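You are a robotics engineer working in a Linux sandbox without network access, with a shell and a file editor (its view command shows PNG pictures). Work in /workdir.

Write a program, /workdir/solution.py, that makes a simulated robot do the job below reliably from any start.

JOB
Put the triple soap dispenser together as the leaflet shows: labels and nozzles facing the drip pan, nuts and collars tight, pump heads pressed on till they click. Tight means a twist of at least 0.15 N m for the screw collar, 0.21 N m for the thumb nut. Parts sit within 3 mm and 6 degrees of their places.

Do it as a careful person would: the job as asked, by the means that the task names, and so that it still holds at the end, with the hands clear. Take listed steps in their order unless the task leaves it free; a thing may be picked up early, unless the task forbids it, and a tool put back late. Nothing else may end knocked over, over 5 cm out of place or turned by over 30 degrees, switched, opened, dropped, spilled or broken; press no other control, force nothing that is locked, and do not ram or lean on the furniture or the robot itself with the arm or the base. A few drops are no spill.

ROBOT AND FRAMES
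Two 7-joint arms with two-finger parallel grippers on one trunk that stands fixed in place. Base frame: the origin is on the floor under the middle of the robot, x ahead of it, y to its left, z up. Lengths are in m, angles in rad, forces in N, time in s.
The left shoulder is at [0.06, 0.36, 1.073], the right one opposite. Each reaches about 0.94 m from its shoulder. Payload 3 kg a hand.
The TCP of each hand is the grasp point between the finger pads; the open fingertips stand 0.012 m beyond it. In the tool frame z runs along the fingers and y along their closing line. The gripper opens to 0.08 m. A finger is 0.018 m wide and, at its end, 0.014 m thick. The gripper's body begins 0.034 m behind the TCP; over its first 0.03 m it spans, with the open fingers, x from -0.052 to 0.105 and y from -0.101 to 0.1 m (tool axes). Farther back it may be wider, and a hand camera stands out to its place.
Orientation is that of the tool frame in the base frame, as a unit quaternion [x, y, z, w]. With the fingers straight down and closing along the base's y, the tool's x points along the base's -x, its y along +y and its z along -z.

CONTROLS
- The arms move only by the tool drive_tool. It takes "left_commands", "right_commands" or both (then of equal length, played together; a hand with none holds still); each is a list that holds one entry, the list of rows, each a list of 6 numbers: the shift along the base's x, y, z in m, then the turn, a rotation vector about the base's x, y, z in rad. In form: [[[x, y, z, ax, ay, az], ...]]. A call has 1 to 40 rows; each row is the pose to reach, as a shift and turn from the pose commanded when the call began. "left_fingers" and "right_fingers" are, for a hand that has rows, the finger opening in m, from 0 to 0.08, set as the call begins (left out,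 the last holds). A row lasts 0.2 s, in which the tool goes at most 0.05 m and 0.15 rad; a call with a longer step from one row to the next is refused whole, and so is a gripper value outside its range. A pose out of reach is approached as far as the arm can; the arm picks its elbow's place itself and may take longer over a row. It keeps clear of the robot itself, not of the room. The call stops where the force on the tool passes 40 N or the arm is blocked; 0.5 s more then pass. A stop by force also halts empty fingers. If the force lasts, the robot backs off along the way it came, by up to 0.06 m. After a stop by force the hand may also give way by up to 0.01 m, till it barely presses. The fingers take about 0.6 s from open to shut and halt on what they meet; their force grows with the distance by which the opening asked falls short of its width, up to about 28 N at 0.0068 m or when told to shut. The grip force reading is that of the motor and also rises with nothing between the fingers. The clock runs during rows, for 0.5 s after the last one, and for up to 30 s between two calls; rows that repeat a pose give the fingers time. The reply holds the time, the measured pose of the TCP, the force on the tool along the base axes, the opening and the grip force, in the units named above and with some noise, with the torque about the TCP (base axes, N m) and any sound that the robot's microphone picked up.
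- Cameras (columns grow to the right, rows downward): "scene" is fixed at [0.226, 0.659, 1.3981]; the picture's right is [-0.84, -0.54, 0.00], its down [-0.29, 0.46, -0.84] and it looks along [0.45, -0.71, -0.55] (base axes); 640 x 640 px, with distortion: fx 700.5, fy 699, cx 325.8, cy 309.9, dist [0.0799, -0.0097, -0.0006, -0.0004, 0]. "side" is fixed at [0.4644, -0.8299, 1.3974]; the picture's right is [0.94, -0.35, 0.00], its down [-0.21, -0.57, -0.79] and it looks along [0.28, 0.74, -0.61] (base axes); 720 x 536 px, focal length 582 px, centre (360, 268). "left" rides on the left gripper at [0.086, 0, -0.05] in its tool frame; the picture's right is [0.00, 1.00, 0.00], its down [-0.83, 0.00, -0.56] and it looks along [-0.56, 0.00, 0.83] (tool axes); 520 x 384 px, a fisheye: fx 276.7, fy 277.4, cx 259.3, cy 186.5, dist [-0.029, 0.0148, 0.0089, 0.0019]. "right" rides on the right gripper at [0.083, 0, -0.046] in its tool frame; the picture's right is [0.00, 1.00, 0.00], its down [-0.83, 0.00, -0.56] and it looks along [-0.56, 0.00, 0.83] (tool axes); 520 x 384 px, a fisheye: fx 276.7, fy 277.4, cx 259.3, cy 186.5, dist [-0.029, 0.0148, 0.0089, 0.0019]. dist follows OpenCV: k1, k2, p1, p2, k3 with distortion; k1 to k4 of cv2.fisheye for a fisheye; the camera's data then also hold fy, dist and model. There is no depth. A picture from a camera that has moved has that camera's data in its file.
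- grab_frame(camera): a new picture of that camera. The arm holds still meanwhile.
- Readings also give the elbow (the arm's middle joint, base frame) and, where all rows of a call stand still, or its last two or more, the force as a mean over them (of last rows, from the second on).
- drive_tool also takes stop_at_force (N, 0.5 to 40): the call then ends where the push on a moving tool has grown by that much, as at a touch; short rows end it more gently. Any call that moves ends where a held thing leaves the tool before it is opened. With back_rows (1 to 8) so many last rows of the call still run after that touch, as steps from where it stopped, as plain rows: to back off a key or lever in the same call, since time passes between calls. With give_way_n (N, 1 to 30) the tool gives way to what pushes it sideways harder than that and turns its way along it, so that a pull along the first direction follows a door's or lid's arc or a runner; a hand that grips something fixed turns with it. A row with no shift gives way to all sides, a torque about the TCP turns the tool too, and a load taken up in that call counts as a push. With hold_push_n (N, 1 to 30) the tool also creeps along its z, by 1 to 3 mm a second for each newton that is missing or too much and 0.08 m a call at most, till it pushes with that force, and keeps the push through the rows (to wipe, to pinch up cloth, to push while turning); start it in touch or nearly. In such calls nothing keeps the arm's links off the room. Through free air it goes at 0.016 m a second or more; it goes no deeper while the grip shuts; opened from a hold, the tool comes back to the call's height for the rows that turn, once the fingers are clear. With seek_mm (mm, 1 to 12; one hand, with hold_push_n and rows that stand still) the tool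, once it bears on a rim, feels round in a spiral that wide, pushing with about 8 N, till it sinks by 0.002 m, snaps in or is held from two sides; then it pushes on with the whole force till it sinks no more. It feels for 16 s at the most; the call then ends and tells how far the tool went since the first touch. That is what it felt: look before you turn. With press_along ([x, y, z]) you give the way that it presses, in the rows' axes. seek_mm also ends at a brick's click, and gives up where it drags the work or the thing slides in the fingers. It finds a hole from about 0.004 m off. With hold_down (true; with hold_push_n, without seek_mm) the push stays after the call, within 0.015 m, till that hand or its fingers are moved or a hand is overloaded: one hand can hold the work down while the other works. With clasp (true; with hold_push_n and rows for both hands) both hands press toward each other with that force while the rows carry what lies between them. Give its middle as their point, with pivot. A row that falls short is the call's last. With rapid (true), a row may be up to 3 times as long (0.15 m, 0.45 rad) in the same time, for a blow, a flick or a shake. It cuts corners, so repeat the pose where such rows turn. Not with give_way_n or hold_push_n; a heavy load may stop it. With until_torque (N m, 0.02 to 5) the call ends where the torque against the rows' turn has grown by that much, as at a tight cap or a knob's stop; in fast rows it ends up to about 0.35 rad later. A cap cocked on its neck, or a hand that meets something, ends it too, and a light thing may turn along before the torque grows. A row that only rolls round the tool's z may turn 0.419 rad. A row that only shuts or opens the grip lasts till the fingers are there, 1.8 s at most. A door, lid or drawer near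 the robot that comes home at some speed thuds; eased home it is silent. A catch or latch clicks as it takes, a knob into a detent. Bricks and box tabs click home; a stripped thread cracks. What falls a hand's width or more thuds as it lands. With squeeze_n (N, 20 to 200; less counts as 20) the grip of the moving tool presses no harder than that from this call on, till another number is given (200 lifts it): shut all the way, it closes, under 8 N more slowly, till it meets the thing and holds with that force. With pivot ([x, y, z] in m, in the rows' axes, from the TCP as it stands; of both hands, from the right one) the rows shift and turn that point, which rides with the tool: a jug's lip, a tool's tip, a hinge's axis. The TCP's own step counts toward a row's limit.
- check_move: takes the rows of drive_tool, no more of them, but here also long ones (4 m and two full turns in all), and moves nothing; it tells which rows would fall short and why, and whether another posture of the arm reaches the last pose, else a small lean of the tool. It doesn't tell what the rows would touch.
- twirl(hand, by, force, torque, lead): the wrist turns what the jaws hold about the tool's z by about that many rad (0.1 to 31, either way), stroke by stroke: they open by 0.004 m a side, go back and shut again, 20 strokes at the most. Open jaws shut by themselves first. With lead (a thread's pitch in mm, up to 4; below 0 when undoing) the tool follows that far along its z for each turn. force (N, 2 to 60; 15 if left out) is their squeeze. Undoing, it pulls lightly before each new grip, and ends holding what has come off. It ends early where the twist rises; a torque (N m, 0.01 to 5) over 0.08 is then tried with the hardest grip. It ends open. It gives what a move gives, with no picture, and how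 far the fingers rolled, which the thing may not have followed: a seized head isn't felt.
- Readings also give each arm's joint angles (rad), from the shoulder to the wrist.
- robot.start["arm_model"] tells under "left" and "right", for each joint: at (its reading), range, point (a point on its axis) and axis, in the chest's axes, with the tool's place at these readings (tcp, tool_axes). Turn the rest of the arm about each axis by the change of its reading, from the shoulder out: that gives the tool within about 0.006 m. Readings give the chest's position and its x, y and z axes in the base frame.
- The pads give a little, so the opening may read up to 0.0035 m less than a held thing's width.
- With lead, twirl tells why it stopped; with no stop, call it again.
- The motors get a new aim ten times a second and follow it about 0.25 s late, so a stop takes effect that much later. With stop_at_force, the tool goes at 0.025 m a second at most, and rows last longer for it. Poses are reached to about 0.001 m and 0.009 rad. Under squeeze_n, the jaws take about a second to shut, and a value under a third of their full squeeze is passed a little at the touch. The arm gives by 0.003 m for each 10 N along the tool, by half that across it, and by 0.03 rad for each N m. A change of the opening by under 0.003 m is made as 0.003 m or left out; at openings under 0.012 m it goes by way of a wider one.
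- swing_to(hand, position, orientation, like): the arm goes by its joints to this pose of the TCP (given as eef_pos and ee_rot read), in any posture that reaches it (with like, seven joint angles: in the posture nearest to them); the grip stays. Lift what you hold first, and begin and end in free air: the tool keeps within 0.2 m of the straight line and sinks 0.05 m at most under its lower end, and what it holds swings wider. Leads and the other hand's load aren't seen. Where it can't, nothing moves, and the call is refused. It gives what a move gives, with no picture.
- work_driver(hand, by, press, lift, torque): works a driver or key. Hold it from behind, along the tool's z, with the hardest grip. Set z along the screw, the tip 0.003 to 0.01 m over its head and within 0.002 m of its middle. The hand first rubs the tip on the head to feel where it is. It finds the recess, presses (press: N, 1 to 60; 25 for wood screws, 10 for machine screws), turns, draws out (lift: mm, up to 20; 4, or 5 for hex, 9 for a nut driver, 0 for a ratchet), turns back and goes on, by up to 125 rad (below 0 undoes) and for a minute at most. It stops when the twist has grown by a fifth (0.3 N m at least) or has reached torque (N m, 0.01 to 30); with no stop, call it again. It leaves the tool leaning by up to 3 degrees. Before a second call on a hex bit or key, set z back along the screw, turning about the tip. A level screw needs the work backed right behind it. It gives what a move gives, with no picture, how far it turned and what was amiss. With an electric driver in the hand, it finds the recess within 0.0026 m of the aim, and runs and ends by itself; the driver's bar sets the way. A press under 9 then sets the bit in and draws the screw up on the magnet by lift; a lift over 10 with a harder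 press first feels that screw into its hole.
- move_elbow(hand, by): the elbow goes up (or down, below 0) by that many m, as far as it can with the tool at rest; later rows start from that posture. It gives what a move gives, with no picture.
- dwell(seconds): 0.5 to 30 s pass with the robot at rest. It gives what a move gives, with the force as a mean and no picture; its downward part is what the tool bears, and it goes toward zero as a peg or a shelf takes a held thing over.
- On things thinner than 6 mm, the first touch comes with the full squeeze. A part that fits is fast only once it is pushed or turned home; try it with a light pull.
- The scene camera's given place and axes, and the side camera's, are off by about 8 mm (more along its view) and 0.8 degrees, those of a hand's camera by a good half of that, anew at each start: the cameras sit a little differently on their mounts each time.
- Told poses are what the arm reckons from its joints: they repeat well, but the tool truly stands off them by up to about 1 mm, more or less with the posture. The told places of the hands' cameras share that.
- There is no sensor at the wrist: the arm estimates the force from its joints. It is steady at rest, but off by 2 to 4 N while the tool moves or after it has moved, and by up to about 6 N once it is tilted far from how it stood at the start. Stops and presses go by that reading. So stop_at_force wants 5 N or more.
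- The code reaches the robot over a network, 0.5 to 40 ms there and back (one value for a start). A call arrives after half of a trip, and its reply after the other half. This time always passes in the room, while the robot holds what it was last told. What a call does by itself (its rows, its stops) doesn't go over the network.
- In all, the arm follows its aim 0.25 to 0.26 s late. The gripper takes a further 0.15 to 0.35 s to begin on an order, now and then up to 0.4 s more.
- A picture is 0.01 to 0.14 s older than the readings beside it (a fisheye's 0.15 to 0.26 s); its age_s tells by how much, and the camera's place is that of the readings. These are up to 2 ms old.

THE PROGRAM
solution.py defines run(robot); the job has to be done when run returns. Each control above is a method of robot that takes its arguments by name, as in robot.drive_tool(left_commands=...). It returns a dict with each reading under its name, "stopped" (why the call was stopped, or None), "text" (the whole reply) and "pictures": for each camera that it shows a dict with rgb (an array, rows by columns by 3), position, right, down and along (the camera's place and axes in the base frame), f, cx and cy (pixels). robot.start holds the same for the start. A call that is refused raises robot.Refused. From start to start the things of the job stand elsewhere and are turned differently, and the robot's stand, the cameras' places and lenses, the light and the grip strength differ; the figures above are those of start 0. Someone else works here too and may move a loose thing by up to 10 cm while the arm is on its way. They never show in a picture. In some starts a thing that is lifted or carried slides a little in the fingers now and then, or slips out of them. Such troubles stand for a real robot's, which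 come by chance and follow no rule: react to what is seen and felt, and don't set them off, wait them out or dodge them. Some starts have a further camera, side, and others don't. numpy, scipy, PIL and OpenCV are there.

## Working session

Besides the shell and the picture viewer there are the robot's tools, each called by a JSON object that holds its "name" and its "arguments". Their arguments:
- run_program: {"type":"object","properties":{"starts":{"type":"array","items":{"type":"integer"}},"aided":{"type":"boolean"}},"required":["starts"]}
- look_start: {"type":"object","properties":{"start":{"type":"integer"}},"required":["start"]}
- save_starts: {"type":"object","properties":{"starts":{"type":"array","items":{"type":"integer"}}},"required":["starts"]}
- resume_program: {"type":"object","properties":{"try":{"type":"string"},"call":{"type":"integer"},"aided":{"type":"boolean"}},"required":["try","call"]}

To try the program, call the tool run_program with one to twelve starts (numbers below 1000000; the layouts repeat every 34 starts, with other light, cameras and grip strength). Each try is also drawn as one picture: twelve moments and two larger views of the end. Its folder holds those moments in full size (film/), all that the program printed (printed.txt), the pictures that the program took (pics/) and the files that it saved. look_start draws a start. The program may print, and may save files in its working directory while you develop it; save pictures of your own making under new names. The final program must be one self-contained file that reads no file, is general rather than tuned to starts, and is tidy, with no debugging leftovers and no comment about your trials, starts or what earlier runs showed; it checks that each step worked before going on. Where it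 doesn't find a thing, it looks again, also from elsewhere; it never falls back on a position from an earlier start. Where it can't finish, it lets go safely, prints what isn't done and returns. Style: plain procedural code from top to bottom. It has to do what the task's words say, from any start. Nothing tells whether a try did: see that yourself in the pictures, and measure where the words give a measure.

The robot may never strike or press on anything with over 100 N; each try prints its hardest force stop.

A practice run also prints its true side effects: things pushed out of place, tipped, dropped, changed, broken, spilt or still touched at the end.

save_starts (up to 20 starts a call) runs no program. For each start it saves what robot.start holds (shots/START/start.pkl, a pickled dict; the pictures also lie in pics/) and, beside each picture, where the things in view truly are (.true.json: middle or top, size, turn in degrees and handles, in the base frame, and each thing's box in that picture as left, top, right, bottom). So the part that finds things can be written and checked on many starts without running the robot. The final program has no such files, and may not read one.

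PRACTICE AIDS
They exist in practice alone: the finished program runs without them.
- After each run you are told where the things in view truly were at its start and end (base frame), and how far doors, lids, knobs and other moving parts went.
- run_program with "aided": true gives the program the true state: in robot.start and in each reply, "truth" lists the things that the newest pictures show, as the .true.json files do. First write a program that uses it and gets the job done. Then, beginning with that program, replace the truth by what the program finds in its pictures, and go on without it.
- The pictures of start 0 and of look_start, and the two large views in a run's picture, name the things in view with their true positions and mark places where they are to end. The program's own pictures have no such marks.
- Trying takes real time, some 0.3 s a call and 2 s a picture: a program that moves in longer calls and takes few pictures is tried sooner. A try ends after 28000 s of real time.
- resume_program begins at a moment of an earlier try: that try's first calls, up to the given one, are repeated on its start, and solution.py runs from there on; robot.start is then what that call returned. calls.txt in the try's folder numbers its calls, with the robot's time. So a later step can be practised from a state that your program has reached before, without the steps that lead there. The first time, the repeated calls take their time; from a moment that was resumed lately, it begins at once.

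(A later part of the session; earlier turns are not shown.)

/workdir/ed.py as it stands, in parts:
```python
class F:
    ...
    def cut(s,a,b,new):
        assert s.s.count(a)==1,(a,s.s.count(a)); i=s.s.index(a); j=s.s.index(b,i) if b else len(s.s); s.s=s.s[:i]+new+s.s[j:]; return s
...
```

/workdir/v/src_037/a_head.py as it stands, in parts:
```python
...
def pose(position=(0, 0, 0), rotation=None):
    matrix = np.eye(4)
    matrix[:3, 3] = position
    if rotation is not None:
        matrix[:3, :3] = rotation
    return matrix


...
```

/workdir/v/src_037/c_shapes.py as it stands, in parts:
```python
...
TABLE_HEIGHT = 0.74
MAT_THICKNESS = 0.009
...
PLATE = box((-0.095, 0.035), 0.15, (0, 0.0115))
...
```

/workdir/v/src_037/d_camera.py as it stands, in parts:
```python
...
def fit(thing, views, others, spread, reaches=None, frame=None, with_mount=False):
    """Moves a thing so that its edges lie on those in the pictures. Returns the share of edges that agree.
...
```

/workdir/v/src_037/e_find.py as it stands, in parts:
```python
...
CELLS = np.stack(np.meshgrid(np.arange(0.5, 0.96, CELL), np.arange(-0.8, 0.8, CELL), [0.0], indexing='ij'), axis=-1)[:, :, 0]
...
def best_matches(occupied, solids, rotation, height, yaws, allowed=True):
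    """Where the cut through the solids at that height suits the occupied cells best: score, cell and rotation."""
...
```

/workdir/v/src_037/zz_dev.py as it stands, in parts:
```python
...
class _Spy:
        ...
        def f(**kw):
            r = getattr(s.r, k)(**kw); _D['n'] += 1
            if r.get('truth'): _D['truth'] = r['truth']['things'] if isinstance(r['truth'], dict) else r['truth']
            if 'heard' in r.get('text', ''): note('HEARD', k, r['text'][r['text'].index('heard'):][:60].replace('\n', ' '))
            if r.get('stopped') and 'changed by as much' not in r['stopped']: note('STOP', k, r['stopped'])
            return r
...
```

```bash
cd /workdir; cat > e.py <<'EOF'
from ed import F
with F('e') as f:
    f.cut("    found = []\n    for _, cell, rotation in best_matches(occupied, np.array([PLATE])", "    return max(found, key=lambda entry: entry[0])", 
"""    matches, found = best_matches(occupied, np.array([PLATE]), np.eye(3), 0.01, np.radians(range(-21, 22, 3))), []
    for (_, cell, rotation), ahead in itertools.product(matches, (0, -0.009, 0.009, 0.018)):
        trial = dict(base, pose=pose(CELLS[cell] + (ahead, 0, TABLE_HEIGHT + MAT_THICKNESS), rotation))
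        found.append((fit(trial, views, [], (0.01, 0.01, 0.01, 0.002, 0.002, 0.05), (8, 6, 4, 3, 2, 1.5)), trial))
""")
EOF
cat ed.py
```

```text
class F:
    def __init__(s,name):
        import glob; s.f=glob.glob('/workdir/src/%s_*.py'%name)[0]; s.s=open(s.f).read()
    def rep(s,a,b):
        assert s.s.count(a)==1,(a,s.s.count(a)); s.s=s.s.replace(a,b); return s
    def cut(s,a,b,new):
        assert s.s.count(a)==1,(a,s.s.count(a)); i=s.s.index(a); j=s.s.index(b,i) if b else len(s.s); s.s=s.s[:i]+new+s.s[j:]; return s
    def __enter__(s): return s
    def __exit__(s,t,*a):
        if t is None: open(s.f,'w').write(s.s)
```

```bash
cd /workdir; cat src/c_shapes.py src/f_plan.py
```

```text
# ---------------------------------------------------------------- shapes
# A solid is [centre x, y, z, half size x, y, z, round]; round ones are cylinders along z.
# A shape's 'solids' hide and collide; its 'outline' holds the edges that show well in a picture.

def box(x, y, z):
    ranges = np.array([r if np.ndim(r) else (-r, r) for r in (x, y, z)], float)
    return [*ranges.mean(1), *(np.ptp(ranges, axis=1) / 2), 0]


def cylinder(radius, z, x=0.0, y=0.0):
    return [x, y, np.mean(z), radius, radius, np.ptp(z) / 2, 1]


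def top_of(solid):
    return [*solid[:2], solid[2] + solid[5], *solid[3:5], 0, solid[6]]


def ring(radius, z, y=0.0):
    return cylinder(radius, (z, z), y=y)


def shape(outlined, plain=(), marks=()):
    return dict(outline=np.array([*outlined, *marks]), solids=np.array([*outlined, *plain]))


TABLE_HEIGHT = 0.74
MAT_THICKNESS = 0.009
POCKETS = {'shampoo': 0.07, 'conditioner': 0.0, 'body wash': -0.07}
POSTS = (-0.13, 0.13)
HOLDERS = {'pump': [(x, -0.223, 0.104) for x in (-0.111, -0.045, 0.021)], 'bar': [(0.083, 0, 0.012)], 'grate': [(-0.16, -0.114, 0.01)]}
PEGS = [(x, -0.29) for x in (-0.115, -0.025, 0.065)] + [(x, -0.35) for x in (-0.045, 0.045)]
MAT = box((-0.2045, 0.1135), 0.379, (-MAT_THICKNESS, 0))
TABLE = box((-0.245, 0.4), 0.6, (-0.04, -MAT_THICKNESS))
LEAFLET = [box((0.138 + 0.575 * z, 0.4), 0.225, (z, z + 0.03)) for z in np.arange(-0.01, 0.26, 0.03)]
CLOTHS = [box((0.16, 0.4), 0.55, (-MAT_THICKNESS, 0.025)), box((0.2, 0.4), 0.55, (0.025, 0.08))]
PLATE = box((-0.095, 0.035), 0.15, (0, 0.0115))
BLOCK = box(0.031, 0.105, (0.0135, 0.034))
SUPPORTS = [*[box((-0.179, -0.139), (y - 0.0035, y + 0.0035), (0, 0.01)) for y in (-0.169, -0.059)],
            *[box((0.058, 0.108), (y - 0.0035, y + 0.0035), (0, 0.012)) for y in (-0.1, 0.1)]]
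RACK = box((-0.146, 0.055), (-0.241, -0.205), (0.097, 0.1045))
PAN = box(0.0248, 0.0952, (0, 0.0177))
GRATE = box(0.0198, 0.0902, (0, 0.0105))
TAB = box(0.0026, 0.012, (0.01, 0.028))
BAR = box(0.0222, 0.1452, (0, 0.0061))

# The base's frame lies under its middle pocket, with x away from the drip pan; the mat's lies where the base is set out.
# A part's frame lies under its middle, with the label or nozzle toward -x.
SHAPES = {
    'base': shape([BLOCK, *[cylinder(0.006, (0.0125, 0.105), y=y) for y in POSTS],
                   *[cylinder(0.0035, (0.105, 0.1257), y=y) for y in POSTS]], [PLATE], [top_of(PLATE)]),
    'mat': shape([RACK], [*SUPPORTS, *[cylinder(0.0035, (0, 0.008), x, y) for x, y in PEGS],
                          *[box((x, x + 0.01), (-0.241, -0.205), (0, 0.097)) for x in (-0.146, 0.045)]], [top_of(MAT)]),
    'table': shape([], [MAT, TABLE]),
    'backdrop': shape([], [*CLOTHS, *LEAFLET]),
    'pan': shape([PAN], marks=[box(0.0222, 0.0926, (0.0177, 0.0177))]),
    'grate': shape([], [GRATE, TAB], [top_of(GRATE), top_of(TAB), *[box(0.0162, (y - 0.003, y + 0.003), (0.0105, 0.0105)) for y in (-0.055, 0.055)],
                                      box(0.0163, 0.0847, (0.0105, 0.0105))]),
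    'flask': shape([box(0.0234, 0.0234, (0, 0.0912)), cylinder(0.0128, (0.093, 0.1163))], marks=[ring(0.0091, 0.116)]),
    'bar': shape([], [BAR], [top_of(BAR), *[ring(0.0139, 0.0061, y) for y in POCKETS.values()], *[ring(0.0038, 0.0061, y) for y in POSTS]]),
    'nut': shape([cylinder(0.0139, (0.007, 0.0175))], [cylinder(0.008, (0, 0.007))], [ring(0.0041, 0.0172), ring(0.008, 0.0001)]),
    'pump': shape([cylinder(0.0074, (-0.027, 0)), cylinder(0.0127, (0, 0.003)), cylinder(0.0069, (0.003, 0.0185)),
                   cylinder(0.0038, (0.0185, 0.03)), cylinder(0.0022, (-0.1, -0.037))], [cylinder(0.005, (-0.037, -0.027))]),
    'collar': shape([cylinder(0.0179, (0, 0.017))], marks=[ring(0.007, 0.0175), ring(0.0145, 0.0001)]),
    'head': shape([cylinder(0.01, (0, 0.016)), cylinder(0.012, (0.0163, 0.0195)), box((-0.0517, -0.012), 0.0042, (0.014, 0.0195))],
                  [cylinder(0.0025, (0.01, 0.014), x=-0.047)]),
}
SHAPES['base on mat'] = {key: np.vstack([SHAPES['base'][key], SHAPES['mat'][key]]) for key in ('outline', 'solids')}


def finger_solids(width):
    return np.array([box(x, sorted((side * (width / 2 + inner), side * (width / 2 + outer))), z)
                     for side in (1, -1) for x, inner, outer, z in
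                     ((0.009, 0, 0.0145, (-0.008, 0.012)), (0.01, 0.002, 0.021, (-0.02, -0.008)),
                      (0.011, 0.006, 0.028, (-0.034, -0.02)))])


FINGERTIP = 0.0125
CAMERA = np.array([0.085, 0, -0.048])
HAND_SOLIDS = np.array([box(0.021, 0.101, (-0.06, -0.034)), box(0.032, 0.101, (-0.112, -0.06)),
                        box((-0.053, -0.02), 0.015, (-0.087, -0.042)), box((0.02, 0.112), 0.014, (-0.085, -0.045)),
                        cylinder(0.046, (-0.25, -0.112))])


def distance_to(solids, points):
    """Distance of each point from the nearest solid, below zero inside."""
    offset = abs(points[:, None] - solids[:, :3])
    is_round = solids[:, 6] > 0
    offset[:, is_round, 0] = np.hypot(offset[:, is_round, 0], offset[:, is_round, 1])
    offset[:, is_round, 1] = 0
    beyond = offset - solids[:, 3:6]
    return (np.linalg.norm(np.maximum(beyond, 0), axis=2) + np.minimum(beyond.max(2), 0)).min(1)


def hidden_by(solids, points, eye):
    """Tells for each point whether a solid lies between it and the eye."""
    start = points[:, None] - solids[:, :3]
    ray = (eye - points)[:, None] + 1e-9
    half = solids[:, 3:6] - 0.0004
    a, b = (-half - start) / ray, (half - start) / ray
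    near, far = np.minimum(a, b).max(2), np.maximum(a, b).min(2)
    flat = np.sum(ray[..., :2] ** 2, axis=2)
    middle = -np.sum(start[..., :2] * ray[..., :2], axis=2) / flat
    chord = middle ** 2 - (np.sum(start[..., :2] ** 2, axis=2) - half[:, 0] ** 2) / flat
    reach = np.where(solids[:, 6] > 0, np.sign(chord) * np.sqrt(abs(chord)), np.inf)
    return (np.maximum(np.maximum(near, middle - reach), 0) < np.minimum(np.minimum(far, middle + reach), 1)).any(1)


def line_samples(a, b, spacing):
    length = np.linalg.norm(b - a)
    count = int(np.clip(length / spacing, 1, 24))
    return np.c_[a + (b - a) * (np.arange(count)[:, None] + 0.5) / count, np.tile((b - a) / length, (count, 1))]


def ring_samples(x, y, z, radius, spacing):
    angles = np.linspace(0, 2 * np.pi, int(max(8, 2 * np.pi * radius / spacing)), endpoint=False)
    cos, sin = np.cos(angles), np.sin(angles)
    return np.c_[x + radius * cos, y + radius * sin, z + 0 * cos, -sin, cos, 0 * cos]


def edge_samples(kind, eye, spacing):
    """Points and tangents on the edges of a shape as seen from the eye, all in its own frame."""
    samples = []
    for solid in SHAPES[kind]['outline']:
        centre, half = solid[:3], solid[3:6]
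        if solid[6] and not half[2]:
            samples.append(ring_samples(*centre, half[0], spacing))
        elif solid[6]:
            samples += [ring_samples(*centre[:2], centre[2] + end * half[2], half[0], spacing) for end in (1, -1)]
            toward = eye[:2] - centre[:2]
            for side in (1, -1):
                angle = np.arctan2(toward[1], toward[0]) + side * np.arccos(min(1, half[0] / np.linalg.norm(toward)))
                rim = centre + half[0] * np.array([np.cos(angle), np.sin(angle), 0])
                samples.append(line_samples(rim - half * UP, rim + half * UP, spacing))
        else:
            for axis, first, second in itertools.product(range(3), (1, -1), (1, -1)):
                a, b = (np.roll((end, first, second), axis) for end in (-0.92, 0.92))
                if half[2] or a[2] == 1:
                    samples.append(line_samples(centre + half * a, centre + half * b, spacing))
    return np.vstack(samples)


def surface_points(solids, spacing):
    """Points all over the outside of the solids."""
    parts = []
    for solid in solids:
        axes = [np.linspace(-1, 1, 1 + int(np.ceil(2 * half / spacing))) for half in solid[3:6]]
        points = np.stack(np.meshgrid(*axes), axis=-1).reshape(-1, 3)
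        points = points[abs(points).max(1) == 1]
        if solid[6]:
            points[:, :2] = unit(points[:, :2]) * abs(points[:, :2]).max(1, keepdims=True)
        parts.append(solid[:3] + points * solid[3:6])
    points = np.vstack(parts)
    return points[distance_to(solids, points) > -1e-4]


SKIN = {kind: surface_points(SHAPES[kind]['solids'], 0.004) for kind in ('pan', 'grate', 'flask', 'bar', 'nut', 'pump', 'collar', 'head')}


def middle(thing):
    return apply(thing['pose'], SHAPES[thing['kind']]['solids'][0, :3])


def known_parts(but=None):
    return [part for part in state['parts'] if not part['lost'] and (but is None or part['number'] != but['number'])]


def scenery(but=None):
    """What can hide a part from the cameras."""
    return [state['mat'], state['base'], *known_parts(but)]


def obstacles(but=None):
    return [dict(state['mat'], kind='table'), dict(state['mat'], kind='backdrop'), *scenery(but)]


def parts_named(name):
    return [part for part in state['parts'] if part['name'] == name]


# ---------------------------------------------------------------- keeping clear

HAND_SKIN = surface_points(HAND_SOLIDS, 0.008)
WRIST_SKIN = 0.06 * unit(surface_points(np.array([box(1, 1, 1)]), 0.5))
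NEAR = 0.02


@functools.cache
def finger_skin(width):
    return surface_points(finger_solids(width), 0.004)


def room_around(points, things):
    """The distance of each point from the nearest thing, up to NEAR."""
    room = np.full(len(points), NEAR)
    low, high = points.min(0) - NEAR, points.max(0) + NEAR
    for thing in things:
        solids, place = SHAPES[thing['kind']]['solids'], thing['pose']
        centres, halves = apply(place, solids[:, :3]), solids[:, 3:6] @ abs(place[:3, :3].T)
        near = ((centres + halves > low) & (centres - halves < high)).all(1)
        for solid, centre, half in zip(solids[near], centres[near], halves[near]):
            close = np.flatnonzero(abs(points[:, 2] - centre[2]) < half[2] + NEAR)
            close = close[(abs(points[close, :2] - centre[:2]) < half[:2] + NEAR).all(1)]
            if len(close):
                local = (points[close] - place[:3, 3]) @ place[:3, :3]
                room[close] = np.minimum(room[close], distance_to(solid[None], local))
    return room


def tightness(hand, tool, width, things, load=None):
    """From 0, where the hand and its load have plenty of room, to 1 and more, where they would touch something."""
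    fingers = apply(tool, finger_skin(round(width, 3)))
    body = np.vstack([apply(tool, HAND_SKIN), wrist_point(hand, tool) + WRIST_SKIN])
    room = room_around(np.vstack([fingers, body] + ([] if load is None else [apply(tool, load)])), things)
    fingers, body, carried = np.split(room, [len(fingers), len(fingers) + len(body)])
    return max(0, (0.006 - fingers.min()) / 0.005, (0.016 - body.min()) / 0.014, (0.006 - carried.min(initial=1)) / 0.005) / state['leeway']


def is_clear(hand, poses, width, things, load=None, limit=1.0):
    return all(tightness(hand, tool, width, things, load) < limit for tool in poses)


def along_line(tool, shift):
    count = int(np.ceil(np.linalg.norm(shift) / 0.012))
    return [shifted(tool, shift * (i + 1) / count) for i in range(count)]


def way_out(hand, tool, width, things, load=None, length=0.06):
    """A pose with free air above it to which the hand can draw back from this one, or None."""
    back = -tool[:3, 2]
    directions = [UP] if back[2] > 0.999 else [back, UP, unit(UP + back)] if load is None else [UP, unit(UP + back), back]
    for shift in [length * direction for direction in directions] + [0.09 * back]:
        poses = along_line(tool, shift)
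        if in_reach(hand, poses[-1]) and is_clear(hand, poses + along_line(poses[-1], 0.07 * UP), width, things, load):
            return poses[-1]
    return None


def drawn_in(hand, tool):
    """The pose, moved toward the shoulder as far as the arm needs."""
    for _ in range(60):
        if stretch(hand, tool) < LONGEST_STRETCH - 0.008:
            break
        tool = shifted(tool, 0.004 * unit((SHOULDER[hand] - tool[:3, 3]) * (1, 1, 0)))
    return tool


def raised(hand, tool, height):
    return drawn_in(hand, shifted(tool, (height - tool[2, 3]) * UP)) if height > tool[2, 3] else tool


def route(hand, start, end, width, things, load=None):
    """The corners of a way from start to end that passes over everything with room to spare.

    A hand that leans far at either end comes upright on the way, which keeps the wrist from flipping."""
    stops = [start, end]
    if max(start[2, 2], end[2, 2]) > -0.87:
        straight = between(hand, start, end, 0.03)
        halfway = straight[len(straight) // 2]
        stops.insert(1, drawn_in(hand, pose(halfway[:3, 3], swing(halfway[:3, 2], -UP) @ halfway[:3, :3])))
    height = min(start[2, 3], end[2, 3]) if load is not None else TABLE_HEIGHT + 0.18
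    while height < 1.2:
        corners = [raised(hand, tool, height) for tool in stops]
        poses = [tool for leg in zip(corners, corners[1:]) for tool in between(hand, *leg, 0.012, 0.07)]
        if is_clear(hand, corners[:1] + poses, width, things, load, 0.01):
            break
        height += 0.02
    return [raised(hand, tool, height + 0.015) for tool in stops] + [end]


# ---------------------------------------------------------------- ways to grip

ROUND = ('nut', 'collar', 'pump')


def grips_at(point, width, yaws, leans, cost=0.0, backs=(0,), spare=0.014, top=UP, rough=False):
    """Grips on a part in its own frame, from the side that is on top; the fingers lean about the line along which they close.

    A rough grip only serves to bring the part to a spare place."""
    return [dict(tool=pose(point, swing(UP, unit(np.array(top))) @ downward(*np.radians([yaw, lean]))) @ pose((0, 0, -back)), width=width,
                 open=min(0.08, max(0.018, width + spare)), release=max(0.013, width + 0.008), cost=cost + 40 * back, rough=rough)
            for yaw in yaws for lean in leans for back in backs]


def make_grips():
    around, both = range(0, 360, 15), (0, 12, -12, 24, -24, 35, -35)
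    steep, level, under = (45, -45, 57, -57), (90, -90), (135, -135, 147, -147, 180)
    grips = {
        'flask': grips_at((0, 0, 0.1085), 0.0255, around, both)
        + grips_at((0, 0, 0.1075), 0.0255, around, steep + (80, -80), 0.3, (0, 0.005))
        + grips_at((0, 0, 0.082), 0.048, range(0, 360, 90), steep, backs=(0.008, 0.014))
        + [grip for z in (0.02, 0.045, 0.07)
           for grip in grips_at((0, 0, z), 0.048, range(0, 360, 90), (90, -90, 110, -110), 6 * abs(z - 0.045), (0.008,))]
        + [grip for z in (0.012, 0.025) for grip in grips_at((0, 0, z), 0.048, range(0, 360, 90), (125, -125, 140, -140), 0.3, (0.008,))],
        'pump': grips_at((0, 0, 0.0165), 0.0135, around, both + steep, backs=(0, 0.004, 0.007))
        + grips_at((0, 0, -0.014), 0.0145, (0, 180), level + (70, -70, 110, -110), 0.2, (0.004, 0.007))
        + grips_at((0, 0, 0.0015), 0.003, (90, 270), both + steep, backs=(0.021,), top=(1, 0, 0), rough=True),
        'collar': grips_at((0, 0, 0.015), 0.0353, around, both + steep, backs=(0, 0.003))
        + grips_at((0, 0, 0.0085), 0.0353, (0, 180), level) + grips_at((0, 0, 0.002), 0.0353, around, under, backs=(0, 0.003))
        + grips_at((0, 0, 0.0085), 0.017, (90, 270), both + steep, 0.3, (0, 0.005), top=(1, 0, 0), rough=True),
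        'nut': grips_at((0, 0, 0.015), 0.0273, around, both + steep, backs=(0, 0.003)) + grips_at((0, 0, 0.014), 0.0273, (0, 180), steep, backs=(0.006,))
        + grips_at((0, 0, 0.012), 0.0273, (0, 180), level, backs=(0.001,)) + grips_at((0, 0, 0.004), 0.0273, around, under, backs=(0.003, 0.006))
        + grips_at((0, 0, 0.0087), 0.0175, (90, 270), both + steep, 0.3, (0.002, 0.006), top=(1, 0, 0), rough=True),
        'head': grips_at((0, 0, 0.015), 0.0233, [a + b for a in (0, 180) for b in (0, 15, -15, 28, -28)], both + steep, backs=(0, 0.003, 0.007, 0.01))
        + [grip for y in (0, 0.004, -0.004)
           for grip in grips_at((-0.02, y, 0.015), 0.0628, (90, 270), both + steep + (18, -18, 30, -30), 0.1 + 100 * abs(y), (0, 0.003, 0.006))]
        + [grip for x in (-0.026, -0.04) for grip in grips_at((x, 0, 0.019), 0.0084, (0, 180), both + steep, 0.4, (0, 0.005), rough=True)]
        + [grip for y in (0, 0.003, -0.003, 0.006, -0.006) for z, leans in ((0.016, steep + level), (0.009, under))
           for grip in grips_at((-0.02, y, z), 0.0628, (85, 95, 265, 275), leans, 0.3, (0.007, 0.009, 0.011))]
        + [grip for y in (0, 0.004, -0.004)
           for grip in grips_at((-0.0195, y, 0.018), 0.0628, (90, 270), both + steep, 0.3, (0.003, 0.006), top=(0.22, 0, 1), rough=True)]
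        + [grip for side in (1, -1) for point, width in (((0, 0, 0.0098), 0.0195), ((-0.036, 0, 0.017), 0.0055))
           for grip in grips_at(point, width, (0, 180), both + steep + (30, -30), 0.3, (0.004, 0.008), top=(0, side, 0), rough=True)]
        + [grip for point, width, yaws in (((0, 0, 0.005), 0.02, around), ((-0.036, 0, 0.015), 0.0084, (0, 180)))
           for grip in grips_at(point, width, yaws, both + (30, -30), 0.3, (0.006, 0.01), top=(0, 0.001, -1), rough=True)],
        'grate': grips_at((0, 0, 0.028), 0.0052, (90, 270), both),
        'pan': [grip for x in (-0.0235, 0.0235) for y in (0, 0.025, -0.025)
                for grip in grips_at((x, y, 0.019), 0.0023, (90, 270), both[:5], 8 * abs(y), spare=0.02)],
        'bar': [grip for y in (0, 0.035, -0.035) for grip in grips_at((0, y, 0.006), 0.0438, (90, 270), both, 3 * abs(y), (0, 0.007))]
        + [grip for y, width, cost in ((0.035, 0.0406, 0.3), (0.1147, 0.06, 1.5)) for side in (1, -1)
           for grip in grips_at((0, side * y, 0.008), width, (0, 180), (0, 6, -6, 12, -12, 18, -18, -23, -26, -30), cost, spare=0.0154, rough=True)]}
    for kind in ('collar', 'nut', 'head'):
        grips[kind] += [dict(grip, open=grip['width'] + 0.006, release=grip['width'] + 0.006, cost=grip['cost'] + 0.4) for grip in grips[kind]]
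    for kind in ('flask', 'pump', 'collar', 'nut', 'head', 'grate'):
        grips[kind] = [grip for grip in grips[kind] if distance_to(
            SHAPES[kind]['solids'], apply(grip['tool'], np.vstack([finger_skin(grip['release']), HAND_SKIN[HAND_SKIN[:, 2] > -0.05]]))).min() > 0.001]
    return grips


GRIPS = make_grips()


def strain(hand, tools):
    """How awkward poses are for the arm: the lean, and the nearness to its limits. Infinite out of reach."""
    lean = np.arccos(np.clip(-tools[..., 2, 2], -1, 1))
    bend = wrist_bend(hand, tools)
    cost = (lean + 10 * np.maximum(0, stretch(hand, tools) - 0.685) + 0.3 * np.maximum(0, abs(wrist_roll(hand, tools)) - 2)
            + 3 * np.maximum(0, 0.4 - bend))
    return np.where(in_reach(hand, tools) & (lean < 1.05) & (bend > 0.2), cost, np.inf)


def plan_grip(hand, tool, grip, part, things, pull):
    """How to reach a grip and lift the part out with it, or None if something is in the way."""
    tight = tightness(hand, tool, grip['open'], things)
    if tight >= 1:
        return None
    lifted = shifted(tool, pull * UP)
    load = apply(np.linalg.inv(grip['tool']), SKIN[part['kind']])
    if not in_reach(hand, lifted) or not is_clear(hand, [tool] + along_line(tool, pull * UP), grip['width'], things):
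        return None
    hover, out = way_out(hand, tool, grip['open'], things), way_out(hand, lifted, grip['width'], things, load, 0.024)
    return None if hover is None or out is None else dict(tool=tool, hover=hover, lifted=lifted, out=out, cost=0.5 * tight)


def free_height(part):
    """How far the part has to rise to come free of what is around it."""
    skin, things = apply(part['pose'], SKIN[part['kind']]), obstacles(part)
    return next((height for height in np.arange(0.008, 0.13, 0.002)
                 if all(room_around(skin + (height + more) * UP, things).min() > 0.0006 for more in (-0.003, 0.002, 0.007, 0.012))), 0.13)


def grip_strains(kind, places):
    """The strain for each hand, each of the part's places and each grip; poses that have failed count extra."""
    tools = np.array(places)[:, None] @ np.array([grip['tool'] for grip in GRIPS[kind]])
    costs = np.array([strain(hand, tools) for hand in HANDS])
    for hand, failed in state['setbacks']:
        nearness = np.linalg.norm((tools - failed)[..., :3, :] * (1, 1, 1, 25), axis=(-2, -1))
        costs[HANDS.index(hand)] += 0.5 * np.maximum(0, 1 - nearness)
    return costs


def plan_transfer(part, goals, known, budget=3.0):
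    """The best hand and grip for taking a part to one of the goals, or None. Known keeps the grips looked into so far."""
    things, grips = obstacles(part), GRIPS[part['kind']]
    costs = (grip_strains(part['kind'], [part['pose']]) + grip_strains(part['kind'], [goal['pose'] for goal in goals])
             + [grip['cost'] for grip in grips] + [[goal['cost']] for goal in goals])

    def look_into(hand, place, grip):
        tool = place @ grip['tool']
        key = hand, grip['open'], (tool.round(4) + 0).tobytes()
        if key not in known:
            rise = known.setdefault(place[:3, 2:].round(4).tobytes(), [])
            rise[:] = rise or [free_height(dict(part, pose=place))]
            known[key] = plan_grip(hand, tool, grip, part, things, rise[0])
        return known[key]

    best = dict(cost=budget)
    for h, g, i in zip(*np.unravel_index(np.argsort(costs, axis=None), costs.shape)):
        hand, goal, grip, cost = HANDS[h], goals[g], grips[i], costs[h, g, i]
        if cost > best['cost'] - 0.1:
            break
        pick = (goal['spare'] or not grip['rough']) and look_into(hand, part['pose'], grip)
        place = pick and cost + pick['cost'] < best['cost'] and look_into(hand, goal['pose'], dict(grip, open=grip['release']))
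        if place and cost + pick['cost'] + place['cost'] < best['cost']:
            best = dict(cost=cost + pick['cost'] + place['cost'], part=part, hand=hand, grip=grip, goal=goal, pick=pick, place=place)
    return best if 'hand' in best else None


def spare_places(part):
    """Free places where the part can be set down, upright or as it lies, to be gripped anew."""
    kind, mat = part['kind'], state['mat']['pose']
    rotations = [] if kind == 'pump' else [np.eye(3)]
    if part['pose'][2, 2] < (0.99 if kind == 'head' else 0.7):
        rotations.append(part['pose'][:3, :3])
    if part['pose'][2, 2] < -0.7:
        rotations += [rest_rotation(rest) for rest in TUMBLES.get(kind, [])[:-1]]
    spots = [*itertools.product([-0.15], np.arange(-0.13, 0.34, 0.035)), *itertools.product((-0.07, 0.0), (0.22, 0.27, 0.32)),
             *itertools.product((-0.15, -0.08), (-0.46, 0.46)), *itertools.product([-0.182], (-0.3, 0.06, 0.13, 0.2, 0.3))]
    things, places = scenery(part), []
    for rotation, (x, y), yaw in itertools.product(rotations, spots, range(0, 360, 180 if kind in ('pan', 'grate') else 45)):
        place = mat @ pose((x, y, 0), turn(UP, np.radians(yaw)) @ rotation) @ pose(-SHAPES[kind]['solids'][0, :3])
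        skin = apply(place, SKIN[kind])
        ground = ground_height(skin)
        lift = (ground[0] - skin[:, 2].min()) * UP
        if np.ptp(ground) == 0 and room_around(skin[::3] + lift, things).min() > 0.008:
            places.append(shifted(place, lift))
    return places


def plan_parking(bar):
    """How to take the bar from behind the base, if possible onto the supports that the grate has left. None if there is no way."""
    choices = [[state['mat']['pose'] @ pose((-0.163, y, 0.01), turn(UP, np.radians(yaw))) for yaw in yaws]
               for y, yaws in ((-0.099, (-7, 173)), (-0.033, (0, 180)))] + [spare_places(bar)]
    known = {}
    for places in choices:
        goals = [dict(pose=place, spare=True, cost=0) for place in places if room_around(apply(place, SKIN['bar']), known_parts(bar)).min() > 0.002]
        plan = goals and plan_transfer(bar, goals, known, 5.5)
        if plan:
            return plan
    return None


def plan_detour(part, goals, known, budget):
    """The first of the transfers that take a part to one of the goals by way of spare places, or None."""
    kind = part['kind']
    places = [place for place in spare_places(part) if gap(place, part['pose'])[0] > 0.01 or gap(place, part['pose'])[1] > 0.5]
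    if not places:
        return None
    goals = goals + [dict(pose=place, spare=True, cost=1.2 * (2 - place[2, 2])) for place in places if place[2, 2] > part['pose'][2, 2] + 0.4]
    last = grip_strains(kind, [goal['pose'] for goal in goals]) + [[goal['cost']] for goal in goals]
    least = (grip_strains(kind, places) + last.min(1, keepdims=True)).min((0, 2))
    stops = [dict(pose=place, spare=True, cost=cost + 0.3 * gap(place, goals[0]['pose'])[0]) for place, cost in zip(places, least)]
    best = None
    for _ in range(8):
        plan = plan_transfer(part, stops, known, best['cost'] if best else budget)
        if plan is None:
            break
        onward = plan_transfer(dict(part, pose=plan['goal']['pose']), goals, known, 5.5)
        plan['cost'] += (onward['cost'] if onward else 7) - plan['goal']['cost']
        plan['goal']['cost'] = np.inf
        if plan['cost'] < (best['cost'] if best else budget):
            best = plan
    return best


def plan_move(part, goals):
    """How to take the part to one of the goals, directly or by a detour. None if there is no way."""
    known = {}
    direct = plan_transfer(part, goals, known)
    detour = (direct is None or direct['cost'] > 1.5) and plan_detour(part, goals, known, direct['cost'] - 0.7 if direct else 11)
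    return dict(detour, cost=detour['cost'] + 0.7) if detour else direct


def plan_clearing(part):
    """How to take the nearest loose thing out of the way of a part that can't be gripped, or None."""
    def distance(other):
        return np.linalg.norm(middle(other) - middle(part))

    for other in sorted(known_parts(part), key=distance):
        if not other['mounted'] and other['kind'] not in ('pump', 'bar') and distance(other) < 0.13:
            places = [place for place in spare_places(other) if distance(dict(other, pose=place)) > 0.16]
            plan = places and plan_transfer(other, [dict(pose=place, spare=True, cost=gap(place, other['pose'])[0]) for place in places], {}, 4)
            if plan:
                return plan
    return None


def goals_at(kind, support, offset):
    """The poses, all equally right, in which a part sits at that offset from its support."""
    step = 15 if kind in ROUND else 360 if kind in ('flask', 'head') else 180
    level = state['base']['pose'][:3, :3]
    return [dict(pose=pose(support['pose'][:3, 3] + level @ offset, level @ turn(UP, np.radians(yaw))), spare=False, cost=0)
            for yaw in range(0, 360, step)]
```

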